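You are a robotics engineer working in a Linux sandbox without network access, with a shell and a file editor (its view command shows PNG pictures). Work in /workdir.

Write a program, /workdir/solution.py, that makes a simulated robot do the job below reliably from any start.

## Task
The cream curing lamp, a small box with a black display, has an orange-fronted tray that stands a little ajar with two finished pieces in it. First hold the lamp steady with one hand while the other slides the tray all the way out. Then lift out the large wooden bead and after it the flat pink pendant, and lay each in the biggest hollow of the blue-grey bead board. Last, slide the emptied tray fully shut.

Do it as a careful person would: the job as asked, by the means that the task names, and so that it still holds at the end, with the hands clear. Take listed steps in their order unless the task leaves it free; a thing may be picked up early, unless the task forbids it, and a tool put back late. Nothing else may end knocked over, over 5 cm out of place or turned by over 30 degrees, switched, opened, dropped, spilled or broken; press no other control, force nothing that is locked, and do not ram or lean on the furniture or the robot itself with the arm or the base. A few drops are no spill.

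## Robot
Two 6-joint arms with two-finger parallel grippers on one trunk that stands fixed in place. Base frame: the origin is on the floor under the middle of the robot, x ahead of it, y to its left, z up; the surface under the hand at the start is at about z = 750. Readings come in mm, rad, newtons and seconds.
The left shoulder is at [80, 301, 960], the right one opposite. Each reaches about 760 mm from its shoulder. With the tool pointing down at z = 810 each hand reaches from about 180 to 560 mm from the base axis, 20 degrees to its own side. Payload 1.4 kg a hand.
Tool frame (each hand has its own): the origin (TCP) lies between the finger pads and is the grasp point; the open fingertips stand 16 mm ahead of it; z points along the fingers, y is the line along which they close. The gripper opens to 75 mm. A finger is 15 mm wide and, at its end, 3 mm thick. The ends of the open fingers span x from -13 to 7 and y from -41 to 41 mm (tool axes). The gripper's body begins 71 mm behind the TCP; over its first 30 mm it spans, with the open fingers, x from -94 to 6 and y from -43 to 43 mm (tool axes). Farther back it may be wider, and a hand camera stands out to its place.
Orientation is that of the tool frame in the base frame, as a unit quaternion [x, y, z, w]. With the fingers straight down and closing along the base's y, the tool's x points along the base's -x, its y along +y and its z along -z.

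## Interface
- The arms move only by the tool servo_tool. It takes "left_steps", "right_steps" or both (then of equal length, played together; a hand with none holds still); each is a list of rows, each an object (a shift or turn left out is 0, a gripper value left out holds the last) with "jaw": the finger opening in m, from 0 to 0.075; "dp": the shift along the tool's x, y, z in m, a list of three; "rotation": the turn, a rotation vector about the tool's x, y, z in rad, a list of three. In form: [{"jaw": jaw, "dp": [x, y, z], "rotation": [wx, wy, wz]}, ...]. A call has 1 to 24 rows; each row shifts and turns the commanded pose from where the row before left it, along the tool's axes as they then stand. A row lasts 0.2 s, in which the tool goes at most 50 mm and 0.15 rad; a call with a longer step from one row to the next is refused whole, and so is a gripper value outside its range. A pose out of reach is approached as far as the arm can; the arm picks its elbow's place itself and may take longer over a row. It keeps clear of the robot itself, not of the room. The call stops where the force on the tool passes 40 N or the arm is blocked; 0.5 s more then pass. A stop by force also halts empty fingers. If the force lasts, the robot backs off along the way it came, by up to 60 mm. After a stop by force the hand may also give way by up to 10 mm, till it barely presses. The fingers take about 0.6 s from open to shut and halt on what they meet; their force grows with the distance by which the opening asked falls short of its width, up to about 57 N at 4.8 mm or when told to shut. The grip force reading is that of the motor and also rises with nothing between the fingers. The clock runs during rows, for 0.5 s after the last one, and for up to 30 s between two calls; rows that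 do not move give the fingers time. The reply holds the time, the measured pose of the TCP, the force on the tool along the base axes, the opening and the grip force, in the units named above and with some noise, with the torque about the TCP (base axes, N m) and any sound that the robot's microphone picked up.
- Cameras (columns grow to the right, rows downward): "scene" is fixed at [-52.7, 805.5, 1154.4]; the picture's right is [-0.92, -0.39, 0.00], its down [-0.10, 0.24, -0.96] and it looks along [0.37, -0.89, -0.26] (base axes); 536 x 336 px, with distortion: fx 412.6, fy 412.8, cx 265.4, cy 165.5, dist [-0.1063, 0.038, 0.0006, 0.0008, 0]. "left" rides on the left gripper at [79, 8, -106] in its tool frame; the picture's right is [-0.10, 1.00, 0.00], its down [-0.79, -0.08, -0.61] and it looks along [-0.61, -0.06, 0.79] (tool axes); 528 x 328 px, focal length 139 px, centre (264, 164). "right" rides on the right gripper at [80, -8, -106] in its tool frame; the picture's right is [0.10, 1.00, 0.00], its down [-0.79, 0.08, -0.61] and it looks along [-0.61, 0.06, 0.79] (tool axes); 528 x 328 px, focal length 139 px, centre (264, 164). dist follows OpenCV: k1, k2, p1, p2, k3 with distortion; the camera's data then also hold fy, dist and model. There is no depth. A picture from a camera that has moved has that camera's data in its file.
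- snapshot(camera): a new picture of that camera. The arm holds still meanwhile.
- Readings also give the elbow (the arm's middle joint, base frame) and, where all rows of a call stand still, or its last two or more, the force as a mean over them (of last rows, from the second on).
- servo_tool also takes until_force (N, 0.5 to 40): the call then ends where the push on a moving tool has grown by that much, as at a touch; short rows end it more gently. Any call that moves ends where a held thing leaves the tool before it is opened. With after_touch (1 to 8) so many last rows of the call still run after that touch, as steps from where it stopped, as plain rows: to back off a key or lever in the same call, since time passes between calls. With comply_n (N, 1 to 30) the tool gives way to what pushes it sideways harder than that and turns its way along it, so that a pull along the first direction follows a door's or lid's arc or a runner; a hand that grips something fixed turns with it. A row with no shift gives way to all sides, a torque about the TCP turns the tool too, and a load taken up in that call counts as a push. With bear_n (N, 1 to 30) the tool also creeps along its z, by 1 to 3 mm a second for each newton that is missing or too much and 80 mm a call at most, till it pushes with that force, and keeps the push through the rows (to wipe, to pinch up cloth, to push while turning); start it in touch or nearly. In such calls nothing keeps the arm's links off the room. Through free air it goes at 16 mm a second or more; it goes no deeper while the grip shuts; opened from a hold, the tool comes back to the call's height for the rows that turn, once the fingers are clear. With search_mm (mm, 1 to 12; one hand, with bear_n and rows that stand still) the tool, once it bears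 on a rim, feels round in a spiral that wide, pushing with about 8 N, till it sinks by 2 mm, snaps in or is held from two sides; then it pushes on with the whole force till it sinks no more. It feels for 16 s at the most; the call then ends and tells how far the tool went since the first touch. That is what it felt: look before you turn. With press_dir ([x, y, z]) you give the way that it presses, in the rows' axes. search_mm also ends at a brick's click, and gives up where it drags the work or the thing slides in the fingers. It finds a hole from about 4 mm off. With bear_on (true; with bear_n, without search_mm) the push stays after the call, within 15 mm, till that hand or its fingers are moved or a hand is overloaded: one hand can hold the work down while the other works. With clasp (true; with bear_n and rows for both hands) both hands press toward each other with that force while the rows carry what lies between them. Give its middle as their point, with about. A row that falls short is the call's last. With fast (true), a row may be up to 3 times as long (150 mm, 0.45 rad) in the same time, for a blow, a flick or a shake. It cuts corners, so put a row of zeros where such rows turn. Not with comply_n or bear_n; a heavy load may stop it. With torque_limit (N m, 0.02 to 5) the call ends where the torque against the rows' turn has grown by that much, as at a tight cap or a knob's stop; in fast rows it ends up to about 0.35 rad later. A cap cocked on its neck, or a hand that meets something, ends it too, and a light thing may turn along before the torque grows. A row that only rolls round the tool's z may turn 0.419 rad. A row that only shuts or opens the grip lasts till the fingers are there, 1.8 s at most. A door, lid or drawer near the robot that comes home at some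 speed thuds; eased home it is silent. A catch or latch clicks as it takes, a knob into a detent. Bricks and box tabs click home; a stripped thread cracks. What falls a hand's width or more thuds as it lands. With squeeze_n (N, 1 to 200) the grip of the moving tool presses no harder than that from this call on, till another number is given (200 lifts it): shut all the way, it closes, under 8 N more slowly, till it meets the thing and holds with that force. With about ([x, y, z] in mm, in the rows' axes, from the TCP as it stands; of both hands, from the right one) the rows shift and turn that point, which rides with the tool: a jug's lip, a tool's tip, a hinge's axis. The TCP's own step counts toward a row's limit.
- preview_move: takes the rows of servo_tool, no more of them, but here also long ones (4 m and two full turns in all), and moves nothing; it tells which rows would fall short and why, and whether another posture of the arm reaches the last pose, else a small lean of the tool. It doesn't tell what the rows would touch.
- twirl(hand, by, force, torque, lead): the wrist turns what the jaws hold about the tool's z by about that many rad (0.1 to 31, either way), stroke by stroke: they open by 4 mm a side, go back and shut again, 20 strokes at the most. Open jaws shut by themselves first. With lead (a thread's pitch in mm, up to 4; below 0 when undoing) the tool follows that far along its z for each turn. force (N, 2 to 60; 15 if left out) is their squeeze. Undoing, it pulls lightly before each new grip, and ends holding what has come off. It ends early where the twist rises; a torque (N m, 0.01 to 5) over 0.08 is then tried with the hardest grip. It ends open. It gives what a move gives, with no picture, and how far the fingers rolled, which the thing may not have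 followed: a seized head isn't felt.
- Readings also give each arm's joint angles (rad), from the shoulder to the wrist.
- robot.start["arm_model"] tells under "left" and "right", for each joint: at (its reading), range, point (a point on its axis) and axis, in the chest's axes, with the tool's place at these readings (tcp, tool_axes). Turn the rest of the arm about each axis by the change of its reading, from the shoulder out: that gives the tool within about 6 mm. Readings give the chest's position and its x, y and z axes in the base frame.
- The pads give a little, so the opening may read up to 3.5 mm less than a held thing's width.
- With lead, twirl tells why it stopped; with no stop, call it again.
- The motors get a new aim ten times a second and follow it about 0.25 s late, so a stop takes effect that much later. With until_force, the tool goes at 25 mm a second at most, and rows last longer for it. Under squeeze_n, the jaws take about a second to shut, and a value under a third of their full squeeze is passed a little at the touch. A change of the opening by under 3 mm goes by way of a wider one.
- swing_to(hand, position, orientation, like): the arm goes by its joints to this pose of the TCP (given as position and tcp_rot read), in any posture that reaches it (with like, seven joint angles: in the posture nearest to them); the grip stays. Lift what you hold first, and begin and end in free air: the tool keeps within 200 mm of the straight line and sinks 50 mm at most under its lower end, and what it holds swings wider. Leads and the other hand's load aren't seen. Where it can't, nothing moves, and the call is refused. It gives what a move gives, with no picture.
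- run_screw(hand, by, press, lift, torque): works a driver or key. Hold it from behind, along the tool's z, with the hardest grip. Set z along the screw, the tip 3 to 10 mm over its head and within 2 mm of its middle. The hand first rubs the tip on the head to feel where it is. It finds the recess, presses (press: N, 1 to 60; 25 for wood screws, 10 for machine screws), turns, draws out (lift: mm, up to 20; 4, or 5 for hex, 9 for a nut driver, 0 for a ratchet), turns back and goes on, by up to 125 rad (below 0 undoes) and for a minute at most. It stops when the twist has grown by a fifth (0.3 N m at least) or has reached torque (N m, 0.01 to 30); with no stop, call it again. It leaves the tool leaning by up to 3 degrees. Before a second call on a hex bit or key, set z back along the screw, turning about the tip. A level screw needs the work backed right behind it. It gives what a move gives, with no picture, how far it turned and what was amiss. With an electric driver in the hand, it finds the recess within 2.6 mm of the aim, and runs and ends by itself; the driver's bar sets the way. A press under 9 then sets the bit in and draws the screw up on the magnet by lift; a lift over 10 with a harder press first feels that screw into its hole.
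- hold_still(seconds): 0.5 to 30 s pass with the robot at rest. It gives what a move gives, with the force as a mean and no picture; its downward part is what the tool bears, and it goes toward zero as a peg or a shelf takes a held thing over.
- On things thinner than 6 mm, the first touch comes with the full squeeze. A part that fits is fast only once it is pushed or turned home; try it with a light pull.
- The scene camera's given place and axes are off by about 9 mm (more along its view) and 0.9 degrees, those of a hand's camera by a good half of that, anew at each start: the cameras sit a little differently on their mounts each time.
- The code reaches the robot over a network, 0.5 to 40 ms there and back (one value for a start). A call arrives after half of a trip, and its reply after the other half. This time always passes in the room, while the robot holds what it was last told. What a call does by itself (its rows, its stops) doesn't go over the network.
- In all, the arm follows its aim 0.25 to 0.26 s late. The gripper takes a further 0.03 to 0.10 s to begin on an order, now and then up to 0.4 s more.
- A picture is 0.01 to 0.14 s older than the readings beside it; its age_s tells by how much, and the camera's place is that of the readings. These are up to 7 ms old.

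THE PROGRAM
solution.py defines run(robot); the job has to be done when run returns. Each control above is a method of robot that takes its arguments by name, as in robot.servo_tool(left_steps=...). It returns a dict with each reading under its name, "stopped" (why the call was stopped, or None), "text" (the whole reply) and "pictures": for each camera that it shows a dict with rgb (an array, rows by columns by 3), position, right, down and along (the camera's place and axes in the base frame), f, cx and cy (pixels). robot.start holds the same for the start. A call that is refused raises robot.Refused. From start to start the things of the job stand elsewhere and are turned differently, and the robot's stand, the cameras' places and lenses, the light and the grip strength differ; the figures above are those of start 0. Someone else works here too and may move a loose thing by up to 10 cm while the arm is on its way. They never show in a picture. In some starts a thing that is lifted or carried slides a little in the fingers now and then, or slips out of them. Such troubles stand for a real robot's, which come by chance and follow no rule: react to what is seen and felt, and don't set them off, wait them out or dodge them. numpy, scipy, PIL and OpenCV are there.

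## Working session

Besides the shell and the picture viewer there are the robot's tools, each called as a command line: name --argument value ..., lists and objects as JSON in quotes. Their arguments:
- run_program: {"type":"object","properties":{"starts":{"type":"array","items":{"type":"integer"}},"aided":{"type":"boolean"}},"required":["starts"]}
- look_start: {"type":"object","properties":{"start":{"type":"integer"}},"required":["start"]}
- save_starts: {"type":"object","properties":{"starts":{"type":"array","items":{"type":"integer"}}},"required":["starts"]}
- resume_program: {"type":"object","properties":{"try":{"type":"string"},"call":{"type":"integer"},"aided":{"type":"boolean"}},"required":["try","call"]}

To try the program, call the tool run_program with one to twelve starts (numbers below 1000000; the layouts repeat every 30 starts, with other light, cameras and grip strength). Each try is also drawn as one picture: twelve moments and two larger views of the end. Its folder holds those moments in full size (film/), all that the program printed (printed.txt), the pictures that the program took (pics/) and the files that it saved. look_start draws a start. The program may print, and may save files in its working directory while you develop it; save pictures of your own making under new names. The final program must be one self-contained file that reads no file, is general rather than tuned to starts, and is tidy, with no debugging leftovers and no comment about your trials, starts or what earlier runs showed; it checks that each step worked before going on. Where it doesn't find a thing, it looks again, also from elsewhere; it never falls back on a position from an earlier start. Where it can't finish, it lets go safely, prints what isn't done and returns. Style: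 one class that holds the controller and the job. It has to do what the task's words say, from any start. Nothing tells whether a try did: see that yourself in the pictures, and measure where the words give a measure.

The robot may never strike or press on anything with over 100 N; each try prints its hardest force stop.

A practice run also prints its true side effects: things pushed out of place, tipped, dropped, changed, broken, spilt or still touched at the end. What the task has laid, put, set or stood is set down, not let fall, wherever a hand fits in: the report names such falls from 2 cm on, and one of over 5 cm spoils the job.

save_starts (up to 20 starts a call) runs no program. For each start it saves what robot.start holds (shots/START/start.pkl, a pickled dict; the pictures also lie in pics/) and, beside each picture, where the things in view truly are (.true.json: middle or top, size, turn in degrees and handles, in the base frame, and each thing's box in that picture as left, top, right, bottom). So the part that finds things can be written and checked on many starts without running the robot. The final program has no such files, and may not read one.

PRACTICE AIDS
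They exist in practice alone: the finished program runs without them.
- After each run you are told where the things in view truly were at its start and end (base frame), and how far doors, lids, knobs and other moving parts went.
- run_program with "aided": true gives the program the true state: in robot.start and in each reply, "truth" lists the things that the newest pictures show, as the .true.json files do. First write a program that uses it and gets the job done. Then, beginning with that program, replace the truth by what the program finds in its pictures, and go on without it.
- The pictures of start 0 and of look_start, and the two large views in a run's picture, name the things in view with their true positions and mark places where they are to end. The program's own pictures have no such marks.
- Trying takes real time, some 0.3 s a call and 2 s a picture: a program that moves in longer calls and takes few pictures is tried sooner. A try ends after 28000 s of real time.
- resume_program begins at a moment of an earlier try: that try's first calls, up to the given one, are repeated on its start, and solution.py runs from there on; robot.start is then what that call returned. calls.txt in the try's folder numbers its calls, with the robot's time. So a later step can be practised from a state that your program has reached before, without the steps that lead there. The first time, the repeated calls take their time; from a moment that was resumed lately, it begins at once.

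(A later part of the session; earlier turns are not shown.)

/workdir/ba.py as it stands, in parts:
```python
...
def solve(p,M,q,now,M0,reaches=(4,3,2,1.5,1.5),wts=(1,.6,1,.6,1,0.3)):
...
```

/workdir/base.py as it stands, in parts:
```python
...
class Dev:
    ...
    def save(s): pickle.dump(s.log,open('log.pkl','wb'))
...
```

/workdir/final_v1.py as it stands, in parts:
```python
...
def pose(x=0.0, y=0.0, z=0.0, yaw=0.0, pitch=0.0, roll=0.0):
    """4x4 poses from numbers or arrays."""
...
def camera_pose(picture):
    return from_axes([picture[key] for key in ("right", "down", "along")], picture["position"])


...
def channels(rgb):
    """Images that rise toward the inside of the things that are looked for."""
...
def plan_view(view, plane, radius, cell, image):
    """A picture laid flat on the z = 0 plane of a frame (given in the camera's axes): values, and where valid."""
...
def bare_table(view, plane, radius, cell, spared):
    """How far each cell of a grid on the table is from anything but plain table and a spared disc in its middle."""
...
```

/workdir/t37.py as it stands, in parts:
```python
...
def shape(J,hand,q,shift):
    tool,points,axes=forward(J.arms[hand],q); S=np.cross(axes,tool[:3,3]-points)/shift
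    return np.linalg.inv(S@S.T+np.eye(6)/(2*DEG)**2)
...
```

View /tmp/m.png

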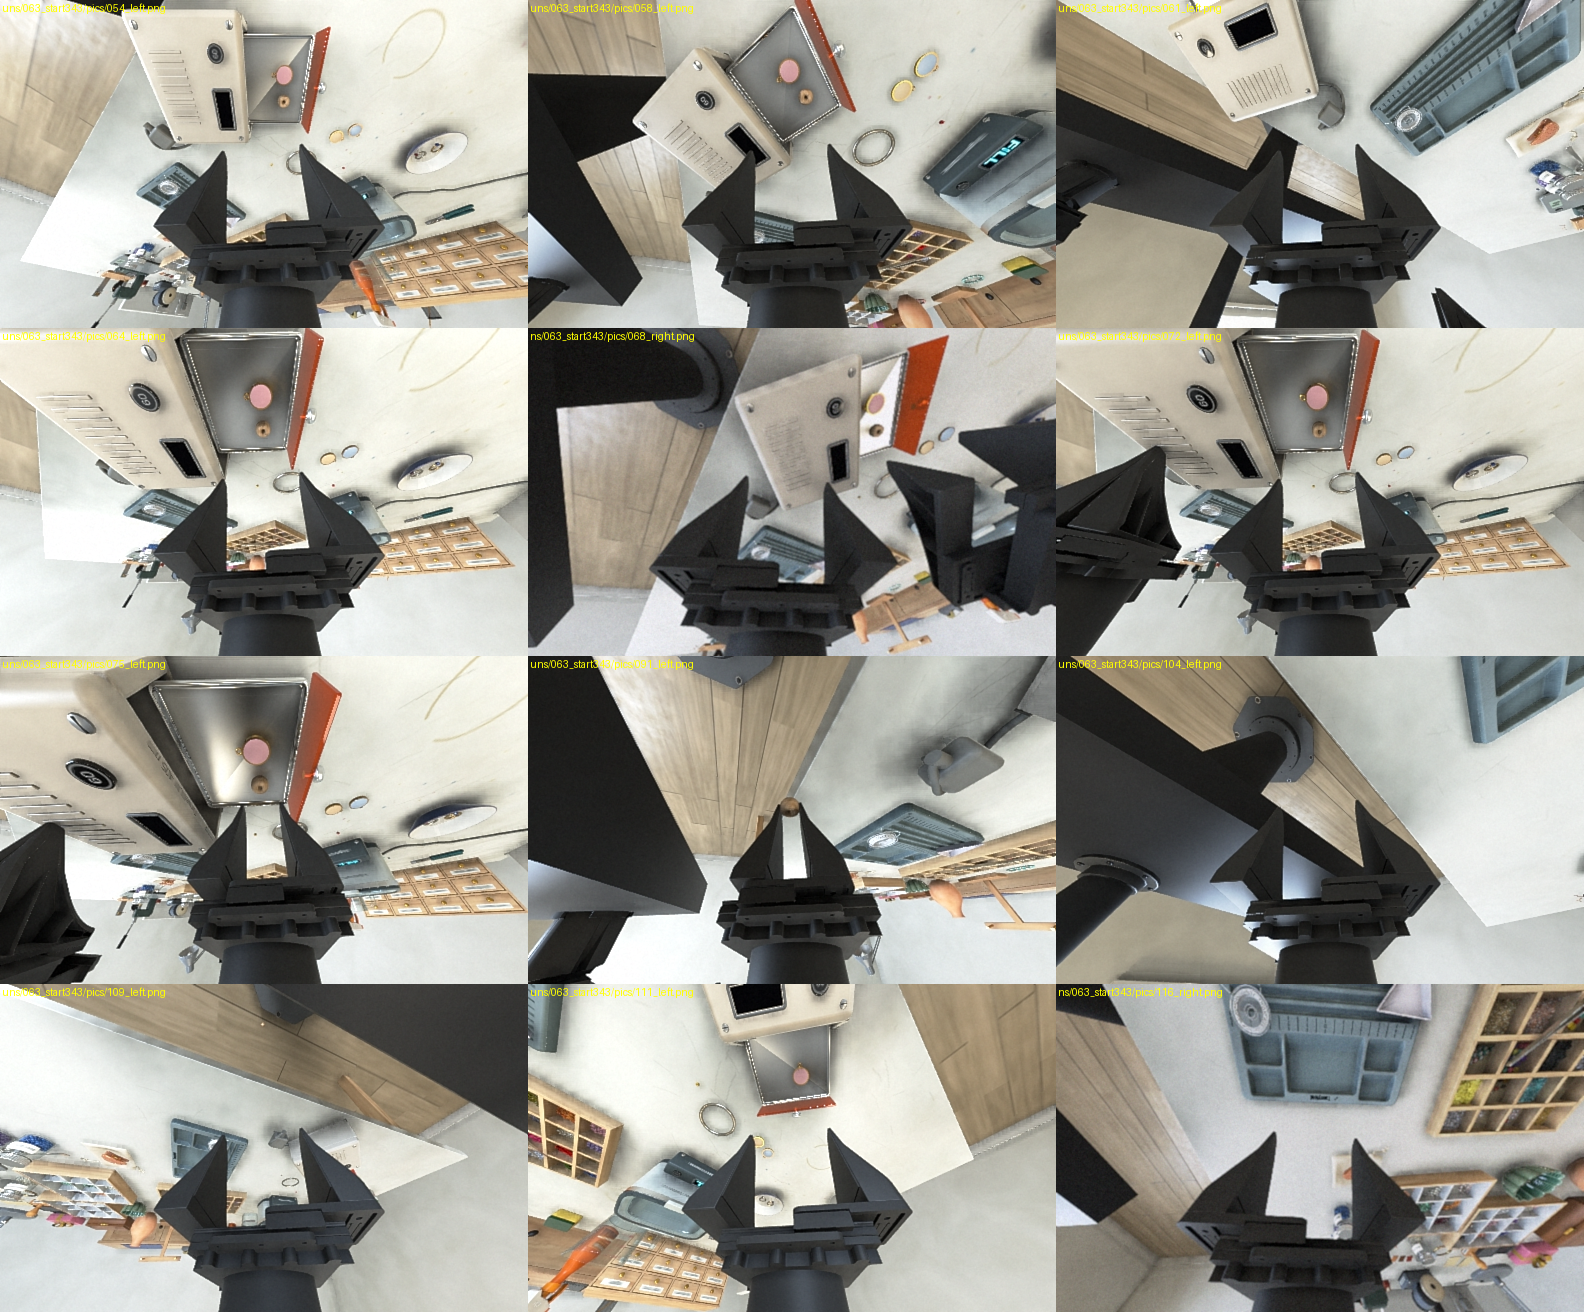

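```bash
cd /workdir; cat src/d_est.py; cat src/a_head.py
```

```text
class TrayJob:
    """The two-arm controller and the job."""

    def __init__(self, robot):
        self.robot = robot
        self.readings = {}  #DEV
        self.joints, self.jaws = {}, {}
        self.read(robot.start)
        self.arms = {hand: arm_model(robot.start, hand) for hand in HANDS}
        self.rng = np.random.default_rng(0)
        self.state = np.zeros(42)
        self.covariance = np.zeros((42, 42))
        self.mounts = {}
        for camera, picture in robot.start["pictures"].items():
            spread = np.r_[6, 6, 10, [0.8 * DEG] * 3] if camera == "scene" else np.r_[4, 4, 7, [0.4 * DEG] * 3]
            self.covariance[STATE[camera], STATE[camera]] = np.diag(spread ** 2)
            self.mounts[camera] = camera_pose(picture)
        for hand, arm in self.arms.items():
            self.mounts[hand] = np.linalg.solve(forward(arm, self.joints[hand])[0], self.mounts[hand])
            self.covariance[STATE[hand + " joints"], STATE[hand + " joints"]] = joint_errors(arm, self.joints[hand])
        self.found = set()
        self.travel = 0.0
        self.first_pictures = robot.start["pictures"]
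        self.hints = {"lamp": [], "board": []}
        self.command = dict.fromkeys(HANDS)
        self.sides = {hand: np.zeros(6) for hand in HANDS}
        self.margin = 18.0
        self.slid_from = []
        self.jammed = False
        self.pieces = {}
        self.laid = set()
        self.failed_grasps = []
        self.held = None

    # ------------------------------------------------------------ readings

    def call(self, name, **arguments):
        reply = getattr(self.robot, name)(**arguments)
        self.read(reply)
        if reply.get("stopped"):
            # A stop sets the commanded poses of both hands anew.
            self.command = dict.fromkeys(HANDS)
        return reply

    def read(self, reply):
        self.readings.update(reply)  #DEV
        for hand in HANDS:
            if hand + "_joint angles" in reply:
                self.joints[hand] = np.array(reply[hand + "_joint angles"])[JOINTS]
                self.jaws[hand] = reply[hand + "_gripper_width"]

    def offsets(self, hand):
        return self.state[STATE[hand + " joints"]]

    def angles(self, hand):
        """The true joint angles, as far as they are known."""
        return self.joints[hand] + self.offsets(hand)

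    def tool(self, hand):
        return forward(self.arms[hand], self.angles(hand))[0]

    def frame(self, thing):
        return pose(z=TABLE) if thing == "table" else pose(*self.state[STATE[thing]])

    # ------------------------------------------------------------ seeing

    def eye(self, view, state=None):
        """The pose of the camera that took a view."""
        state = self.state if state is None else state
        mount = self.mounts[view.camera] @ pose(*state[STATE[view.camera]])
        if view.camera == "scene":
            return mount
        return forward(self.arms[view.camera], view.joints + state[STATE[view.camera + " joints"]])[0] @ mount

    def snapshot(self, camera):
        if camera in HANDS and self.joints[camera][2] < 1.5 * STRETCHED:
            self.call("hold_still", seconds=1.5)
        picture = self.call("snapshot", camera=camera)["pictures"][camera]
        if camera in HANDS:
            # The arm may have crept on since its last readings; the picture tells where to.
            tool = camera_pose(picture) @ np.linalg.inv(self.mounts[camera])
            self.joints[camera] = inverse(self.arms[camera], tool, self.joints[camera])[0]
        return self.make_view(camera, picture)

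    def make_view(self, camera, picture):
        """Prepare a picture: calibrate on the open fingers in it, and mask what the arms hide."""
        view = SimpleNamespace(camera=camera, picture=picture, channels=channels(picture["rgb"]),
                               joints=self.joints.get(camera), fitted={"table"})
        if camera in HANDS and self.jaws[camera] > 70:
            self.see_fingers(view)
        eye = self.eye(view)
        free = np.pad(np.ones(np.array(picture["rgb"].shape[:2]) - 6, np.float32), 3)
        rows, columns = np.indices(free.shape)
        rays = np.dstack([columns - picture["cx"], rows - picture["cy"], 0 * rows + picture["f"]])
        free[behind_box(carry(eye, 20 * rays), eye[:3, 3], BEAM + [[-10], [10]])] = 0.0
        for hand, arm in self.arms.items():
            for finger in finger_points(self.jaws[hand]):
                points = local(eye, carry(self.tool(hand), finger))
                if points[:, 2].min() > 15:
                    hull = cv2.convexHull(project(picture, points).round().astype(np.int32))
                    cv2.fillConvexPoly(free, hull, 0.0)
                    cv2.polylines(free, [hull], True, 0.0, 4 if hand == camera else 10)
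            for centre, radius in zip(local(eye, arm_spheres(arm, self.angles(hand))), ARM_RADII):
                if centre[2] > max(1.3 * radius, 0.4 * np.linalg.norm(centre)):
                    middle = project(picture, centre).round().astype(int).tolist()
                    cv2.circle(free, middle, round(radius * picture["f"] / centre[2]), 0.0, -1)
        view.free = free
        return view

    def see_fingers(self, view):
        """Correct a hand camera's mount by where the open fingers show."""
        def predict(state):
            return np.linalg.inv(self.mounts[view.camera] @ pose(*state[STATE[view.camera]]))

        frame, outline = predict(self.state), finger_outline(self.jaws[view.camera])
        if view.camera not in self.found:
            shifts = np.mgrid[-15:16:1.5, -15:16:1.5, -24:25:3].reshape(3, -1).T
            normals = edge_profiles(view, frame, "dark", outline[0][1], np.zeros(1))[1]
            pixels = project(view.picture, carry(frame, outline[0][1][:, :3]) + shifts[:, None])
            dark = cv2.GaussianBlur(np.maximum(view.channels["dark"], -0.65), (0, 0), 1)
            contrast = (sample(dark, pixels + 1.5 * normals) - sample(dark, pixels - 1.5 * normals)).mean(1)
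            frame = pose(*shifts[contrast.argmax()]) @ frame
        fit = fit_outline(view, frame, lambda eye, fine: outline, (3, 2, 1.5, 1), (8, 1.5 * DEG), masked=False)
        if fit.quality > 0.65:
            self.fuse(view, predict, fit)
            self.found.add(view.camera)

    def innovation(self, view, predict, fit, state):
        """How far the state's prediction lies from a fit, the derivative of that, and its noise."""
        residual = twist_between(fit.frame, predict(state))
        rows = np.array([twist_between(fit.frame, predict(state + step)) - residual for step in 1e-4 * np.eye(42)]).T / 1e-4
        wobble = rows[:, STATE[view.camera]] * np.r_[0.5, 0.5, 0.004 * np.linalg.norm(fit.frame[:3, 3]), [0.15 * DEG] * 3]
        return residual, rows, fit.covariance + wobble @ wobble.T

    def fuse(self, view, predict, fit):
        """One update of the iterated Kalman filter."""
        state = self.state
        for _ in range(3):
            residual, rows, noise = self.innovation(view, predict, fit, state)
            gain = self.covariance @ rows.T @ np.linalg.inv(rows @ self.covariance @ rows.T + noise)
            state = self.state - gain @ (residual + rows @ (self.state - state))
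        keep = np.eye(42) - gain @ rows
        self.state, self.covariance = state, keep @ self.covariance @ keep.T + gain @ noise @ gain.T

    def fit_thing(self, view, thing, frame):
        """Fit the lamp or the board from a first guess of its pose in the camera's axes."""
        spread = (12, 2.5 * DEG)
        if thing == "lamp":
            fit = fit_outline(view, frame, lamp_outline, (5, 3, 2, 1.5), spread)
            if fit.quality > 0.4:
                fit = fit_outline(view, fit.frame, lamp_outline, (2, 1.5, 1), spread, rough_travel(view, fit.frame))
        else:
            fit = fit_outline(view, frame, board_outline, (7, 5, 4, 3, 2, 1.5, 1), spread)
        fit.likeness = likeness(view, fit.frame, thing)
        quality, support, alike = (0.55, 40, 0.75) if thing == "lamp" else (0.55, 52, 0.36)
        eye = local(fit.frame @ pose(z=TOPS[thing]), (0, 0, 0))
        fit.grazing = eye[2] < 0.3 * np.linalg.norm(eye)
        fit.sure = fit.quality > quality and fit.support > support and fit.likeness > alike and not fit.grazing
        return fit

    def observe(self, view, thing, search=True):
        """Look for the lamp or the board in a view, first where it was; the fit, or None."""
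        def predict(state):
            return np.linalg.solve(self.eye(view, state), pose(*state[part]))

        def surprise(fit):
            residual, rows, noise = self.innovation(view, predict, fit, self.state)
            return residual @ np.linalg.solve(rows @ self.covariance @ rows.T + noise, residual)

        part, known, fit = STATE[thing], thing in self.found, None
        drift = np.diag(np.r_[0.3, 0.3, 0.1, 0.1 * DEG, 0.03 * DEG, 0.03 * DEG] ** 2)
        self.fits = []  #DEV
        if known:
            self.covariance[part, part] += drift
            fit = self.fit_thing(view, thing, predict(self.state))
            self.fits = [fit]  #DEV
            fit.d2 = surprise(fit)  #DEV
            if not (fit.sure or fit.quality > 0.7 and fit.support > 22 and not fit.grazing) or surprise(fit) > 25:
                # The play of the joints may have turned the camera by some degrees.
                turns = pose(pitch=[0.07, -0.07, 0, 0], roll=[0, 0, 0.07, -0.07]) if fit.expected > 35 else []
                fits = [fit] + [self.fit_thing(view, thing, turn @ predict(self.state)) for turn in turns]
                fit = max((fit for fit in fits if fit.sure or fit.quality > 0.8 and fit.support > 35 and not fit.grazing),
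                          key=lambda fit: fit.support, default=None)
                if fit: fit.d2 = surprise(fit); self.fits.append(fit)  #DEV
        if fit is None and search:
            top = TOPS[thing]
            centre, radius = (self.state[part][:2], 140.0) if known else ((430.0, 0.0), 480.0)
            plane = np.linalg.solve(self.eye(view), pose(*centre, TABLE + top))
            fits = [self.fit_thing(view, thing, plane @ match @ pose(z=-top))
                    for match in match_pattern(view, plane, thing, radius, 4)]
            self.fits += fits  #DEV
            for f in fits: f.d2 = surprise(f) if known else 0  #DEV
            self.hints[thing] += [(fit.support * fit.likeness, carry(self.eye(view), fit.frame[:3, 3])) for fit in fits]
            fit = max((fit for fit in fits if fit.sure), key=lambda fit: fit.support * fit.likeness, default=None)
        self.note(view, thing, fit)  #DEV
        if fit is None:
            return None
        if known and surprise(fit) > 25:
            # Allow for that play, and for a nudge of the thing; what is still a surprise has been moved.
            self.covariance[part, part] += 100 * drift
            if view.camera in HANDS:
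                joints = STATE[view.camera + " joints"]
                self.covariance[joints, joints] += 0.2 * joint_errors(self.arms[view.camera], view.joints)
        if not known or surprise(fit) > 25:
            if not fit.sure:
                return None
            if not known:
                lift, tilt = (1.5, 1.5 * DEG) if thing == "lamp" else (0.5, 0.2 * DEG)
                self.state[part] = 0, 0, TABLE, 0, 0, 0
                self.covariance[part, :] = self.covariance[:, part] = 0
                self.covariance[part, part] = np.diag(np.r_[0, 0, lift, 0, tilt, tilt] ** 2)
            seen = self.eye(view) @ fit.frame
            self.state[part][[0, 1, 3]] = *seen[:2, 3], np.arctan2(seen[1, 0], seen[0, 0])
            self.covariance[part, part] += np.diag(np.r_[60, 60, 0, 0.3, 0, 0] ** 2)
        self.fuse(view, predict, fit)
        self.found.add(thing)
        view.fitted.add(thing)
        self.hints[thing].clear()
        if fit.travel is not None:
            self.travel = fit.travel
        return fit

    def resting_place(self, eye, point, name):
        """Where a piece lies that is seen from the eye toward a point: on the lamp, the tray, the board or the table."""
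        levels = [("lamp top", "lamp", LAMP_TOP, [(-66, 66, -51, 51)]),
                  ("tray", "lamp", TRAY_FLOOR, [slid(PAN, self.travel)[:, :2].T.ravel()]),
                  ("big hollow", "board", HOLLOW_FLOOR, [BIG_HOLLOW]), ("small hollow", "board", HOLLOW_FLOOR, SMALL_HOLLOWS),
                  ("board top", "board", BOARD_TOP - 3 * (name == "bead"), [BOARD]), ("table", "table", 0.0, None)]
        for on, thing, height, areas in levels:
            a, b = local(self.frame(thing), [eye, point])
            x, y, _ = a + (b - a) * (height + PIECES[name].middle - a[2]) / (b[2] - a[2])
            if areas is None or any(within(area, x, y) for area in areas):
                return resting(on, thing, x, y, height)

    def where(self, place):
        return carry(self.frame(place.thing), place.at)

    def veiled(self, name, place, eyes):
        """Whether the orange front, which lends its colour to all behind it, covers some of a piece at that place."""
        disc = self.where(place) + circle(0, 0, 0.6 * PIECES[name].radius, PIECES[name].middle, 8)[:, :3]
        lamp = self.frame("lamp")
        return behind_box(local(lamp, disc), local(lamp, eyes)[..., None, :], slid(PANEL, self.travel) + [[-1], [1]]).any(-1)

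    def table_room(self, view, middle, radius, spared=0.0):
        """A function for how far points lie, seen from above, from the clutter that a view shows round a spot."""
        room = bare_table(view, np.linalg.solve(self.eye(view), pose(*middle)), radius, 2.5, spared)
        return lambda points: map_coordinates(room, np.moveaxis((points - middle + radius)[..., 1::-1] / 2.5, -1, 0), order=1)

    def see_piece(self, view, name, near, radius):
        """The place of the piece that a view shows closest to a point, or None."""
        eye, places = self.eye(view), []
        plane = pose(*near) @ pose(z=PIECES[name].middle)

        def plane_at(place):
            return np.linalg.solve(eye, self.frame(place.thing) @ pose(*place.at) @ pose(z=PIECES[name].middle))

        for spot in colour_spots(view, np.linalg.solve(eye, plane), name, radius)[:40]:
            middle = measure_piece(view, plane_at(self.resting_place(eye[:3, 3], carry(plane, spot), name)), name)
            if middle is not None:
                place = self.resting_place(eye[:3, 3], carry(eye, middle), name)
                places += [place] * (not self.veiled(name, place, eye[:3, 3]))
        place = min(places, key=lambda place: np.linalg.norm(self.where(place) - near), default=None)
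        if place and name == "pendant":
            place.loop = loop_heading(view, plane_at(place) @ pose(z=-2))
        self.note3(view, name, place, places, near, radius)  #DEV
        return place

    def note(self, view, thing, fit): pass  #DEV
    def note3(self, *a): pass  #DEV
"""Open the curing lamp's tray, lay its bead and pendant in the bead board, and shut it again.

Known outlines (fingers, lamp, board) are fitted to the pictures.  A Kalman filter turns these
fits into the places of the lamp and the board and into the errors of joints and camera mounts.
Hand poses come from a random search over reach and clearance.  Units are mm and rad.
"""
from types import SimpleNamespace

import cv2
import numpy as np
from scipy.ndimage import gaussian_filter1d, map_coordinates
from scipy.spatial.transform import Rotation

DEG = np.pi / 180
TABLE = 750.0
HANDS = ("left", "right")
OTHER = {"left": "right", "right": "left"}
JOINTS = [0, 1, 3, 4, 5, 6]

# The beam that carries the arms, and the post that it sits on.
BEAM = np.array([[-90.0, -440.0, 788.0], [152.0, 440.0, 854.0]])
POST = np.array([[-45.0, -40.0, 0.0], [45.0, 40.0, 1600.0]])

# Lamp frame: on the table under the lamp's middle; the tray slides out along -y.
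LAMP_TOP = 79.0
DISPLAY_FRAME = (-50.35, 6.39, -43.34, -16.54)
DISPLAY = (-46.37, 2.33, -39.27, -20.73)
LAMP_MARKS = [(-22.0, -30.0, LAMP_TOP + 1), (40.0, -30.0, LAMP_TOP + 1), (0.0, 40.0, LAMP_TOP + 1)]
START_KEY = (40.0, -30.0, 9.16)
SCREWS = [(x, y, 3.9) for x in (-63.05, 63.05) for y in (-48.0, 48.0)]
LAMP_BODY = np.array([[-75.0, -60.0, 0.0], [75.0, 60.0, LAMP_TOP]])
PANEL = np.array([[-64.2, -64.16, 11.8], [64.2, -60.84, 57.1]])
KNOB = np.array([[-8.0, -85.0, 26.0], [8.0, -64.0, 42.0]])
PAN = np.array([[-57.0, -61.0, 11.0], [57.0, 45.0, 20.0]])
PAN_FLOOR = (-52.0, 52.0, -55.0, 43.0)
TRAY_FLOOR = 14.0
TRAY_STROKE = 95.0

# Board frame: on the table under the board's middle; the hollows lie toward +y.
BOARD_TOP = 15.0
BOARD = (-135.0, 135.0, -93.5, 93.5)
BIG_HOLLOW = (-58.5, 58.5, -1.4, 77.9)
SMALL_HOLLOWS = [(*x, *y) for x in ((-119.5, -63.0), (63.0, 119.5)) for y in ((-1.0, 40.1), (44.7, 86.0))]
GROOVES = (-122.0, 122.0, -74.2, -21.3)
HOLLOW_FLOOR = 4.0
BIG_FLOOR = (-54.5, 54.5, 13.8, 75.8)
TOPS = {"lamp": LAMP_TOP, "board": BOARD_TOP}

# Width; height and radius of the coloured part; how far above its rest the fingertips aim to grip it.
PIECES = {"bead": SimpleNamespace(width=19.0, middle=7.0, radius=9.2, lift=4.0),
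          "pendant": SimpleNamespace(width=27.0, middle=4.0, radius=11.7, lift=0.5)}

# Height of the fingertips on the way from place to place: above the lamp and the jars.
TRANSIT = TABLE + 108.0
# Where a hand camera sees best, past its fingers: the angle downward from its axis.
SIGHT = -0.47
# With the elbow bent by less than this, the forearm is slow to follow its motor.
STRETCHED = 0.7
HOOK_JAW = 40.0
SQUEEZE = 12.0
LEANS = np.linspace(-0.2, 0.6, 9)
# A plan that costs more than this is out of reach or too tight.
COST_LIMIT = 12.0
HOLD_LIMIT = 6.0

# Slices of the filter's state.
STATE = {"left joints": slice(0, 6), "right joints": slice(6, 12), "left": slice(12, 18),
         "right": slice(18, 24), "scene": slice(24, 30), "lamp": slice(30, 36), "board": slice(36, 42)}
```

```bash
cd /workdir; cat src/c_vision.py
```

```text
# ---------------------------------------------------------------- pictures

def camera_pose(picture):
    return from_axes([picture[key] for key in ("right", "down", "along")], picture["position"])


def project(picture, points):
    """Pixel indices (column, row) of points given in the camera's axes."""
    xy = points[..., :2] / np.maximum(points[..., 2:], 1.0)
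    if picture.get("dist") is not None:
        k1, k2, p1, p2, k3 = picture["dist"]
        x, y = np.moveaxis(xy, -1, 0)
        r2 = np.minimum(x * x + y * y, 1.5)
        tangential = np.stack([2 * p1 * x * y + p2 * (r2 + 2 * x * x), p1 * (r2 + 2 * y * y) + 2 * p2 * x * y], -1)
        xy = xy * (1 + r2 * (k1 + r2 * (k2 + r2 * k3)))[..., None] + tangential
    return xy * [picture["f"], picture.get("fy", picture["f"])] + [picture["cx"] - 0.5, picture["cy"] - 0.5]


def sample(image, pixels):
    """The image at the given pixels, 0 outside it."""
    pixels = np.clip(pixels, -9, 9999).astype(np.float32)
    return cv2.remap(image, pixels[..., 0], pixels[..., 1], cv2.INTER_LINEAR)


def channels(rgb):
    """Images that rise toward the inside of the things that are looked for."""
    rgb = rgb.astype(np.float32)
    grey = rgb.mean(2)
    low, white, high = np.percentile(grey, [75, 85, 92])
    tint = np.log((cv2.GaussianBlur(rgb, (0, 0), 0.7) + 4) / (np.median(rgb[(grey >= low) & (grey <= high)], 0) + 4))
    red, yellow, light = tint[..., 0] - tint[..., 1], tint[..., 1] - tint[..., 2], tint.mean(2)
    slate = ((red + 0.14) ** 2 + (red + yellow + 0.22) ** 2) / 0.16 ** 2 + ((light + 0.7) / 0.65) ** 4
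    lit = np.clip((light + 2.0) / 0.6, 0, 1) * np.clip((0.65 - red) / 0.2, 0, 1)
    not_gold = np.clip((0.27 + red - yellow) / 0.14, 0, 1)
    images = {"dark": -grey / white, "black": -0.4 * np.log(grey / white + 0.03), "slate": np.exp(-slate),
              "orange": 0.5 * (rgb[..., 0] - rgb[..., 1]) / (rgb[..., 0] + rgb[..., 1] + 0.3 * white),
              "bead": lit * not_gold * np.clip(np.minimum(red + yellow, 3 * np.minimum(red, yellow)), -0.1, 0.7),
              "pendant": lit * np.clip(np.minimum(red - yellow, 2 * red), -0.1, 0.5),
              "tint": np.dstack([red, yellow, light])}
    return {name: image.astype(np.float32) for name, image in images.items()}


def plan_view(view, plane, radius, cell, image):
    """A picture laid flat on the z = 0 plane of a frame (given in the camera's axes): values, and where valid."""
    steps = np.arange(-(radius // cell), radius // cell + 1) * cell
    grid = np.dstack([*np.meshgrid(steps, steps), np.zeros((len(steps),) * 2)])
    points = carry(plane, grid)
    pixels = project(view.picture, points)
    return sample(image, pixels), (sample(view.free, pixels) > 0.9) & (points[..., 2] > 20), grid


# An outline is an array of rows: point, direction along the edge, direction toward the inside.

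def segment(a, b, inward, count):
    a, b = np.array(a, float), np.array(b, float)
    points = np.linspace(a, b, 2 * count + 1)[1::2]
    return np.hstack([points, np.tile(np.r_[(b - a) / np.linalg.norm(b - a), inward], (count, 1))])


def rectangle(x0, x1, y0, y1, z, corner, spacing):
    along_x, along_y = (round((length - 2 * corner) / spacing) for length in (x1 - x0, y1 - y0))
    return np.vstack([segment((x0 + corner, y, z), (x1 - corner, y, z), (0, side, 0), along_x)
                      for y, side in ((y0, 1), (y1, -1))]
                     + [segment((x, y0 + corner, z), (x, y1 - corner, z), (side, 0, 0), along_y)
                        for x, side in ((x0, 1), (x1, -1))])


def circle(x, y, radius, z, count):
    angles = np.arange(count) * 2 * np.pi / count
    cos, sin, zero = np.cos(angles), np.sin(angles), 0 * angles
    return np.c_[x + radius * cos, y + radius * sin, z + zero, -sin, cos, zero, -cos, -sin, zero]


def silhouette(box, eye, corner, spacing):
    """The long edges of a box that bound it as seen from the eye."""
    edges = []
    facing = np.array([eye < box[0], eye > box[1]])
    for a in np.flatnonzero(box[1] - box[0] > 20):
        b, c = (a + 1) % 3, (a + 2) % 3
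        for i, j in np.ndindex(2, 2):
            if facing[i, b] != facing[j, c]:
                ends = box + [[corner], [-corner]]
                ends[:, b], ends[:, c] = box[i, b], box[j, c]
                inward = box.mean(0) - ends.mean(0)
                edges.append(segment(*ends, inward / np.linalg.norm(inward), round(np.ptp(ends[:, a]) / spacing)))
    return np.vstack(edges)


def finger_outline(jaw):
    z = np.array([14, 5, -5, -15, -25, -35, -45.0])
    outer = np.c_[7 + 0 * z, jaw / 2 + np.array([1.82, 3.95, 5.63, 7.51, 11.69, 15.89, 20.11]), z]
    inner = np.array([[-4.21, 0.14, 12], [-11.57, 0.08, 4], [-20.21, 0.28, -6], [-29.32, 0.97, -16],
                      [-39.03, 1.69, -26]]) + [0, jaw / 2, 0]
    finger = np.vstack([segment(a, b, (0, side, 0), 3)
                        for line, side in ((outer, -1), (inner, 1)) for a, b in zip(line, line[1:])]
                       + [segment((7, jaw / 2 + 0.7, 11.78), (7, jaw / 2 + 1.7, 11.78), (0, 0, -1), 2)])
    return [("dark", np.vstack([finger, finger * np.tile([1, -1, 1], 3)]), 1.0)]


def lamp_outline(eye, fine):
    """Marks on the lamp's top, as (channel, outline, weight)."""
    marks = [("dark" if fine else "black", rectangle(*DISPLAY, LAMP_TOP - 0.25, 2, 3.7), 0.7),
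             ("dark", circle(*START_KEY, LAMP_TOP + 1, 16), 1.0),
             ("dark", np.vstack([circle(*screw, LAMP_TOP - 0.3, 8) for screw in SCREWS]), 0.5)]
    return marks + [("dark", rectangle(*DISPLAY_FRAME, LAMP_TOP, 3, 4.2), 1.0)] * fine


def panel_outline(eye, travel):
    edges = silhouette(slid(PANEL, travel), eye, 2, 7)
    hidden = behind_box(edges[:, :3], eye, LAMP_BODY + [[2], [-2]]) | behind_box(edges[:, :3], eye, slid(PAN, travel))
    return edges[~hidden]


def board_outline(eye, fine):
    rims = [rectangle(*hollow, BOARD_TOP, 6, 9) for hollow in [BIG_HOLLOW, *SMALL_HOLLOWS]]
    rims.append(rectangle(-60, 70, *GROOVES[2:], BOARD_TOP, 0, 11)[:24])
    return [("black", silhouette(block(BOARD, 0, BOARD_TOP), eye, 16, 9), 0.5), ("black", np.vstack(rims), 0.5)]


def edge_profiles(view, frame, channel, outline, offsets):
    """Pixels of an outline, their inward normals, and the channel's slope at offsets along these."""
    pixels, along, inward = (project(view.picture, carry(frame, outline[:, :3] + 0.1 * direction))
                             for direction in (0, outline[:, 3:6], outline[:, 6:9]))
    along = (along - pixels) / (np.linalg.norm(along - pixels, axis=1, keepdims=True) + 1e-12)
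    normals = along[:, ::-1] * [-1, 1]
    normals *= np.sign((normals * (inward - pixels)).sum(1, keepdims=True))
    lines = pixels[:, None] + offsets[:, None] * normals[:, None]
    values = np.mean([map_coordinates(view.channels[channel], (lines + k * along[:, None]).T[::-1], order=1,
                                      mode="nearest").T for k in (-0.8, 0.0, 0.8)], 0)
    return pixels, normals, 2 * gaussian_filter1d(values, 1.0, axis=1, order=1)


def in_view(view, frame, points):
    points = carry(frame, points)
    return (sample(view.free, project(view.picture, points)[None])[0] > 0.9) & (points[:, 2] > 20)


def find_edges(view, frame, channel, outline, reach):
    """The strongest edge within reach of each outline point: its pixel, normal and contrast."""
    offsets = np.arange(-reach - 1.5, reach + 1.51, 0.5)
    pixels, normals, slope = edge_profiles(view, frame, channel, outline, offsets)
    peak = (slope >= np.roll(slope, 1, 1)) & (slope >= np.roll(slope, -1, 1)) & (np.abs(offsets) <= reach)
    score = np.where(peak, slope * np.exp(-0.5 * (offsets / reach) ** 2), 0)
    best = score.argmax(1).clip(1, len(offsets) - 2)
    a, b, c = (slope[np.arange(len(outline)), best + k] for k in (-1, 0, 1))
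    shift = offsets[best] + 0.5 * np.clip(0.5 * (a - c) / np.minimum(a - 2 * b + c, -1e-9), -1, 1)
    return pixels + shift[:, None] * normals, normals, np.where(score.max(1) > 0.012, b, 0)


def fit_outline(view, frame, outlines, reaches, spread, travel=None, masked=True):
    """Refine a thing's pose in the camera's axes (and the tray's travel) till its outlines lie on edges."""
    first, prior = frame, np.diag(1 / np.r_[[spread[0]] * 3, [spread[1]] * 3, 10.0] ** 2)
    for reach in reaches:
        eye = local(frame, (0, 0, 0))
        groups = outlines(eye, reach <= 2)
        sliding = panel_outline(eye, travel) if travel is not None else np.zeros((0, 9))
        groups = groups + [("orange", sliding, 1.0)] * bool(len(sliding))
        found = [find_edges(view, frame, channel, outline, reach) for channel, outline, _ in groups]
        targets, normals, contrast = (np.concatenate(part) for part in zip(*found))
        points = np.vstack([outline[:, :3] for _, outline, _ in groups])
        trust = np.concatenate([np.full(len(outline), weight) for _, outline, weight in groups])
        trust *= in_view(view, frame, points) if masked else 1.0
        slides = np.arange(len(points)) >= len(points) - len(sliding)
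        for _ in range(4):
            seen = carry(frame, points)
            miss = ((targets - project(view.picture, seen)) * normals).sum(1)
            depth = np.maximum(seen[:, 2:], 1.0)
            pull = np.c_[normals, -(normals * seen[:, :2] / depth).sum(1)] * view.picture["f"] / depth @ frame[:3, :3]
            rows = np.c_[pull, np.cross(points, pull), -pull[:, 1] * slides]
            weights = trust * np.minimum(contrast / 0.06, 1) / (1 + (miss / (0.35 * reach)) ** 2) / 0.6 ** 2
            information = rows.T @ (rows * weights[:, None]) + prior
            step = np.linalg.solve(information, rows.T @ (weights * miss) + prior @ np.r_[twist_between(frame, first), 0])
            frame = frame @ from_twist(step)
            if travel is not None:
                travel += step[6]
                points[slides, 1] -= step[6]
    good = trust * ((contrast > 0.02) & (np.abs(miss) < 0.6))
    covariance = np.linalg.inv(information)
    tray_seen = good[slides].sum() >= max(10, 0.5 * trust[slides].sum()) and covariance[6, 6] < 2.0 ** 2
    return SimpleNamespace(frame=frame, covariance=covariance[:6, :6], travel=travel if tray_seen else None,
                           support=good[~slides].sum(), expected=trust[~slides].sum(),
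                           quality=good[~slides].sum() / max(trust[~slides].sum(), 1))


def rough_travel(view, frame):
    """The tray's travel at which the orange front fits the picture best."""
    eye, scores = local(frame, (0, 0, 0)), []
    travels = np.arange(-3, TRAY_STROKE + 5, 1.5)
    for travel in travels:
        outline = panel_outline(eye, travel)
        slope = edge_profiles(view, frame, "orange", outline, np.arange(-2, 2.1, 0.5))[2] if len(outline) else None
        scores.append(0 if slope is None else (slope[:, 2:7].max(1) * in_view(view, frame, outline[:, :3])).sum())
    return travels[np.argmax(scores)]


def pattern(thing, x, y):
    """How dark the top of the lamp or board is at x, y, and how much each place counts."""
    if thing == "lamp":
        dark = 0.5 * within(DISPLAY_FRAME, x, y) + 0.5 * within(DISPLAY, x, y)
        key = np.hypot(x - START_KEY[0], y - START_KEY[1]) < START_KEY[2]
        return dark + 0.8 * key, within((-68, 68, -54, 50), x, y)
    dark = within(BOARD, x, y) + 0.2 * sum(within(part, x, y) for part in [BIG_HOLLOW, GROOVES, *SMALL_HOLLOWS])
    return dark, within(BOARD, x, y, 20)


def likeness(view, frame, thing):
    """Correlation of a thing's top with its pattern; for the lamp, the lesser of display and key."""
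    top, x, y = (LAMP_TOP, 66, 52) if thing == "lamp" else (BOARD_TOP, 129, 90)
    image, valid, grid = plan_view(view, frame @ pose(z=top), x, 1.5, view.channels["dark" if thing == "lamp" else "black"])
    dark = pattern(thing, grid[..., 0], grid[..., 1])[0].astype(np.float32)
    valid &= np.abs(grid[..., 1]) < y
    if thing == "board" and valid.any():
        valid &= np.abs(image - np.median(image[valid])) < 0.22

    def blur(values, sigma):
        return cv2.GaussianBlur(values * valid, (0, 0), sigma) / (cv2.GaussianBlur(np.float32(valid), (0, 0), sigma) + 1e-6)

    a, b = (blur(values, 1.2) - blur(values, 12 if thing == "lamp" else 5) for values in (image, dark))
    scores = []
    for part in (grid[..., 0] < 18, grid[..., 0] > 18) if thing == "lamp" else (np.abs(grid[..., 1]) < y,):
        use = part & valid
        shown = use[part & (dark > 0)].mean() > 0.4
        scores.append((a * b)[use].sum() / np.sqrt((a * a)[use].sum() * (b * b)[use].sum() + 1e-9) if shown else 0.0)
    return min(scores)


def match_pattern(view, plane, thing, radius, count):
    """The best few poses (x, y, yaw in the plane) of a thing's pattern, by masked correlation."""
    cell, half, channel = (3.5, 91, "dark") if thing == "lamp" else (6.0, 192, "slate")
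    image, valid, grid = plan_view(view, plane, radius + half, cell, view.channels[channel])
    valid = valid.astype(np.float32)
    image = cv2.GaussianBlur(image * valid, (0, 0), 0.8) / (cv2.GaussianBlur(valid, (0, 0), 0.8) + 1e-6) + 0.6 * (thing == "lamp")
    n = round(half / cell)
    x, y = np.meshgrid(*[np.arange(-n, n + 1) * cell] * 2)
    yaws, scores = np.arange(0, 360, 6) * DEG, []
    for yaw in yaws:
        dark, weight = (part.astype(np.float32) for part in
                        pattern(thing, x * np.cos(yaw) + y * np.sin(yaw), y * np.cos(yaw) - x * np.sin(yaw)))
        dark = cv2.GaussianBlur(dark, (0, 0), 0.9)
        dark -= (dark * weight).sum() / weight.sum()
        size, a, aa, b, bb, ab = (cv2.matchTemplate(valid * image ** i, weight * dark ** j, cv2.TM_CCORR)
                                  for i, j in ((0, 0), (1, 0), (2, 0), (0, 1), (0, 2), (1, 1)))
        size = np.maximum(size, 1)
        spread = (np.maximum(aa - a * a / size, 0) + 0.004 * size) * (weight * dark ** 2).sum()
        scores.append((ab - a * b / size) / np.sqrt(spread) * (np.maximum(bb, 1e-6) / (weight * dark ** 2).sum()) ** -0.25)
    scores, grid, found = np.array(scores), grid[n:-n, n:-n], []
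    for _ in range(count):
        k, i, j = np.unravel_index(scores.argmax(), scores.shape)
        if scores[k, i, j] < 0.45:
            break
        found.append(pose(*grid[i, j], yaws[k]))
        near = np.linalg.norm(grid - grid[i, j], axis=-1) < 40
        scores[(np.abs(wrap(yaws - yaws[k])) < 0.6)[:, None, None] & near] = 0
    return found


def colour_spots(view, plane, name, radius):
    """Places in a plane where a piece's colour stands out from the surroundings, the clearest first."""
    cell, width = 2.0, PIECES[name].width
    image, valid, grid = plan_view(view, plane, radius, cell, view.channels[name])
    inner, outer = (cv2.GaussianBlur(image * valid, (0, 0), share * width / cell) for share in (0.25, 0.7))
    score = (inner - outer) * valid
    peaks = (score > 0.04) & (score == cv2.dilate(score, np.ones((7, 7))))
    return grid[peaks][np.argsort(-score[peaks])]


def measure_piece(view, plane, name):
    """The middle (in the camera's axes) of the piece near a plane's origin; None if something else is there."""
    size = PIECES[name].radius
    if name == "bead":
        # A bead looks alike from all sides: face the plane toward the camera.
        sight = plane[:3, 3] / np.linalg.norm(plane[:3, 3])
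        across = np.cross([0, 1, 0], sight) / np.hypot(sight[0], sight[2])
        plane = from_axes([across, np.cross(sight, across), sight], plane[:3, 3])
    spokes, radii = circle(0, 0, 1, 0, 32)[:, :3], np.arange(0, 1.9, 0.04)
    x, y = spokes[:, :2].T
    # The outline's terms: shift, radius, and the oval look of a tilted piece.
    rows, stiffness = np.c_[x, y, 1 + 0 * x, x * x - y * y, 2 * x * y], np.diag([0, 0, 0, 1, 1]) * (99 if name == "bead" else 0.6)
    for _ in range(4):
        pixels = project(view.picture, carry(plane, size * radii[:, None] * spokes[:, None]))
        values, valid = sample(view.channels[name], pixels), sample(view.free, pixels) > 0.9
        drop = -gaussian_filter1d(values, 2.0, axis=1, order=1) / 0.04 * np.exp(-0.5 * ((radii - 1) / 0.45) ** 2)
        edges, strength = radii[drop.argmax(1)], drop.max(1) * valid[:, radii < 1.15].all(1)
        fit = np.array([0, 0, np.median(edges), 0, 0])
        for spread in (0.5, 0.3, 0.15, 0.1):
            weights = np.clip(strength, 1e-6, 0.6) / (1 + ((edges - rows @ fit) / spread) ** 2) ** 2
            fit = np.linalg.solve(rows.T @ (rows * weights[:, None]) + stiffness, rows.T @ (weights * edges))
        plane = plane @ pose(*np.clip(size * fit[:2], -size, size))
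    oval = np.hypot(*fit[3:])
    inner, outer = radii < max(0.7 - oval, 0.3), radii > 1.45
    inside, outside = np.median(values[:, inner]), np.median(values[:, outer])
    on_outline = np.mean((np.abs(edges - rows @ fit) < 0.16) & (strength > 0.2))
    tint = sample(view.channels["tint"], pixels)
    (red, _, light), shading = np.median(tint[:, inner], (0, 1)), tint[:, inner, 2].std()
    view.shapes = getattr(view, 'shapes', []) + [(name, inside, outside, fit[2], on_outline, oval, red, shading)]  #DEV
    shape = 0.9 < fit[2] + oval < 1.4 and oval < 0.4 and on_outline > 0.72
    colour = inside > 0.15 and inside - outside > 0.11 and red < 0.35 and np.mean(tint[:, outer, 0] < 0.09) > 0.55
    # Wood is reddish, shaded and rather dark; resin is even.
    surface = red + min(shading, 0.2) / 2 - light / 8 > 0.195 if name == "bead" else shading < 0.12
    return plane[:3, 3] if shape and colour and surface else None


def loop_heading(view, plane):
    """Where in its plane the golden loop stands out from the pendant at the origin."""
    angles = np.arange(0, 360, 10) * DEG
    rings = np.array([np.c_[radius * np.cos(angles), radius * np.sin(angles), 0 * angles] for radius in (16.5, 18, 19.5)])
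    gold = sample(view.channels["tint"][..., 1].copy(), project(view.picture, carry(plane, rings))).mean(0)
    return angles[(gaussian_filter1d(gold, 0.8, mode="wrap") - gaussian_filter1d(gold, 3, mode="wrap")).argmax()]


def bare_table(view, plane, radius, cell, spared):
    """How far each cell of a grid on the table is from anything but plain table and a spared disc in its middle."""
    tint, valid, grid = plan_view(view, plane, radius, cell, view.channels["tint"])
    light = tint[..., 2].copy()
    edges = np.abs(cv2.GaussianBlur(light, (0, 0), 2 / cell) - cv2.GaussianBlur(light, (0, 0), 6 / cell))
    bare = valid & (edges < 0.045) & (light > -0.6) & (np.abs(tint[..., :2]).max(2) < 0.1)
    bare |= np.linalg.norm(grid, axis=-1) < spared
    return cell * cv2.distanceTransform(np.pad(np.uint8(bare), 1), cv2.DIST_L2, 5)[1:-1, 1:-1]
```

```bash
cd /workdir; cat > t80.py <<'EOF'
import sys, json, numpy as np, cv2
from PIL import Image
import final_v1 as S
from types import SimpleNamespace
def load(path):
    d=json.load(open(path+'.json')); d['rgb']=np.array(Image.open(path+'.png').convert('RGB')); return d
p=load(sys.argv[1])
view=SimpleNamespace(picture=p, channels=S.channels(p['rgb']), free=np.pad(np.ones(np.array(p['rgb'].shape[:2])-6,np.float32),3))
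eye=S.camera_pose(p)
middle=np.array([420.,0,750])
plane=np.linalg.solve(eye,S.pose(*middle))
rgb,valid,grid=S.plan_view(view,plane,300,2.5,p['rgb'].astype(np.float32))
room=S.bare_table(view,plane,300,2.5,0)
a=rgb.astype(np.uint8); b=np.dstack([np.clip(room*4,0,255)]*3).astype(np.uint8); b[room>32]=(0,255,0)
Image.fromarray(np.hstack([a,b])).resize((1446,723),Image.NEAREST).save('/tmp/m.png')
EOF
python3 t80.py runs/063_start343/pics/061_left; cat runs/063_start343/pics/091_left.json
```

```text
{"position": [217.8, -4.6, 880.2], "right": [0.9448, 0.3218, 0.0632], "down": [0.1191, -0.5161, 0.8482], "along": [0.3055, -0.7937, -0.5259], "f": 139.4, "cx": 264.0, "cy": 164.0, "age_s": 0.041}
```

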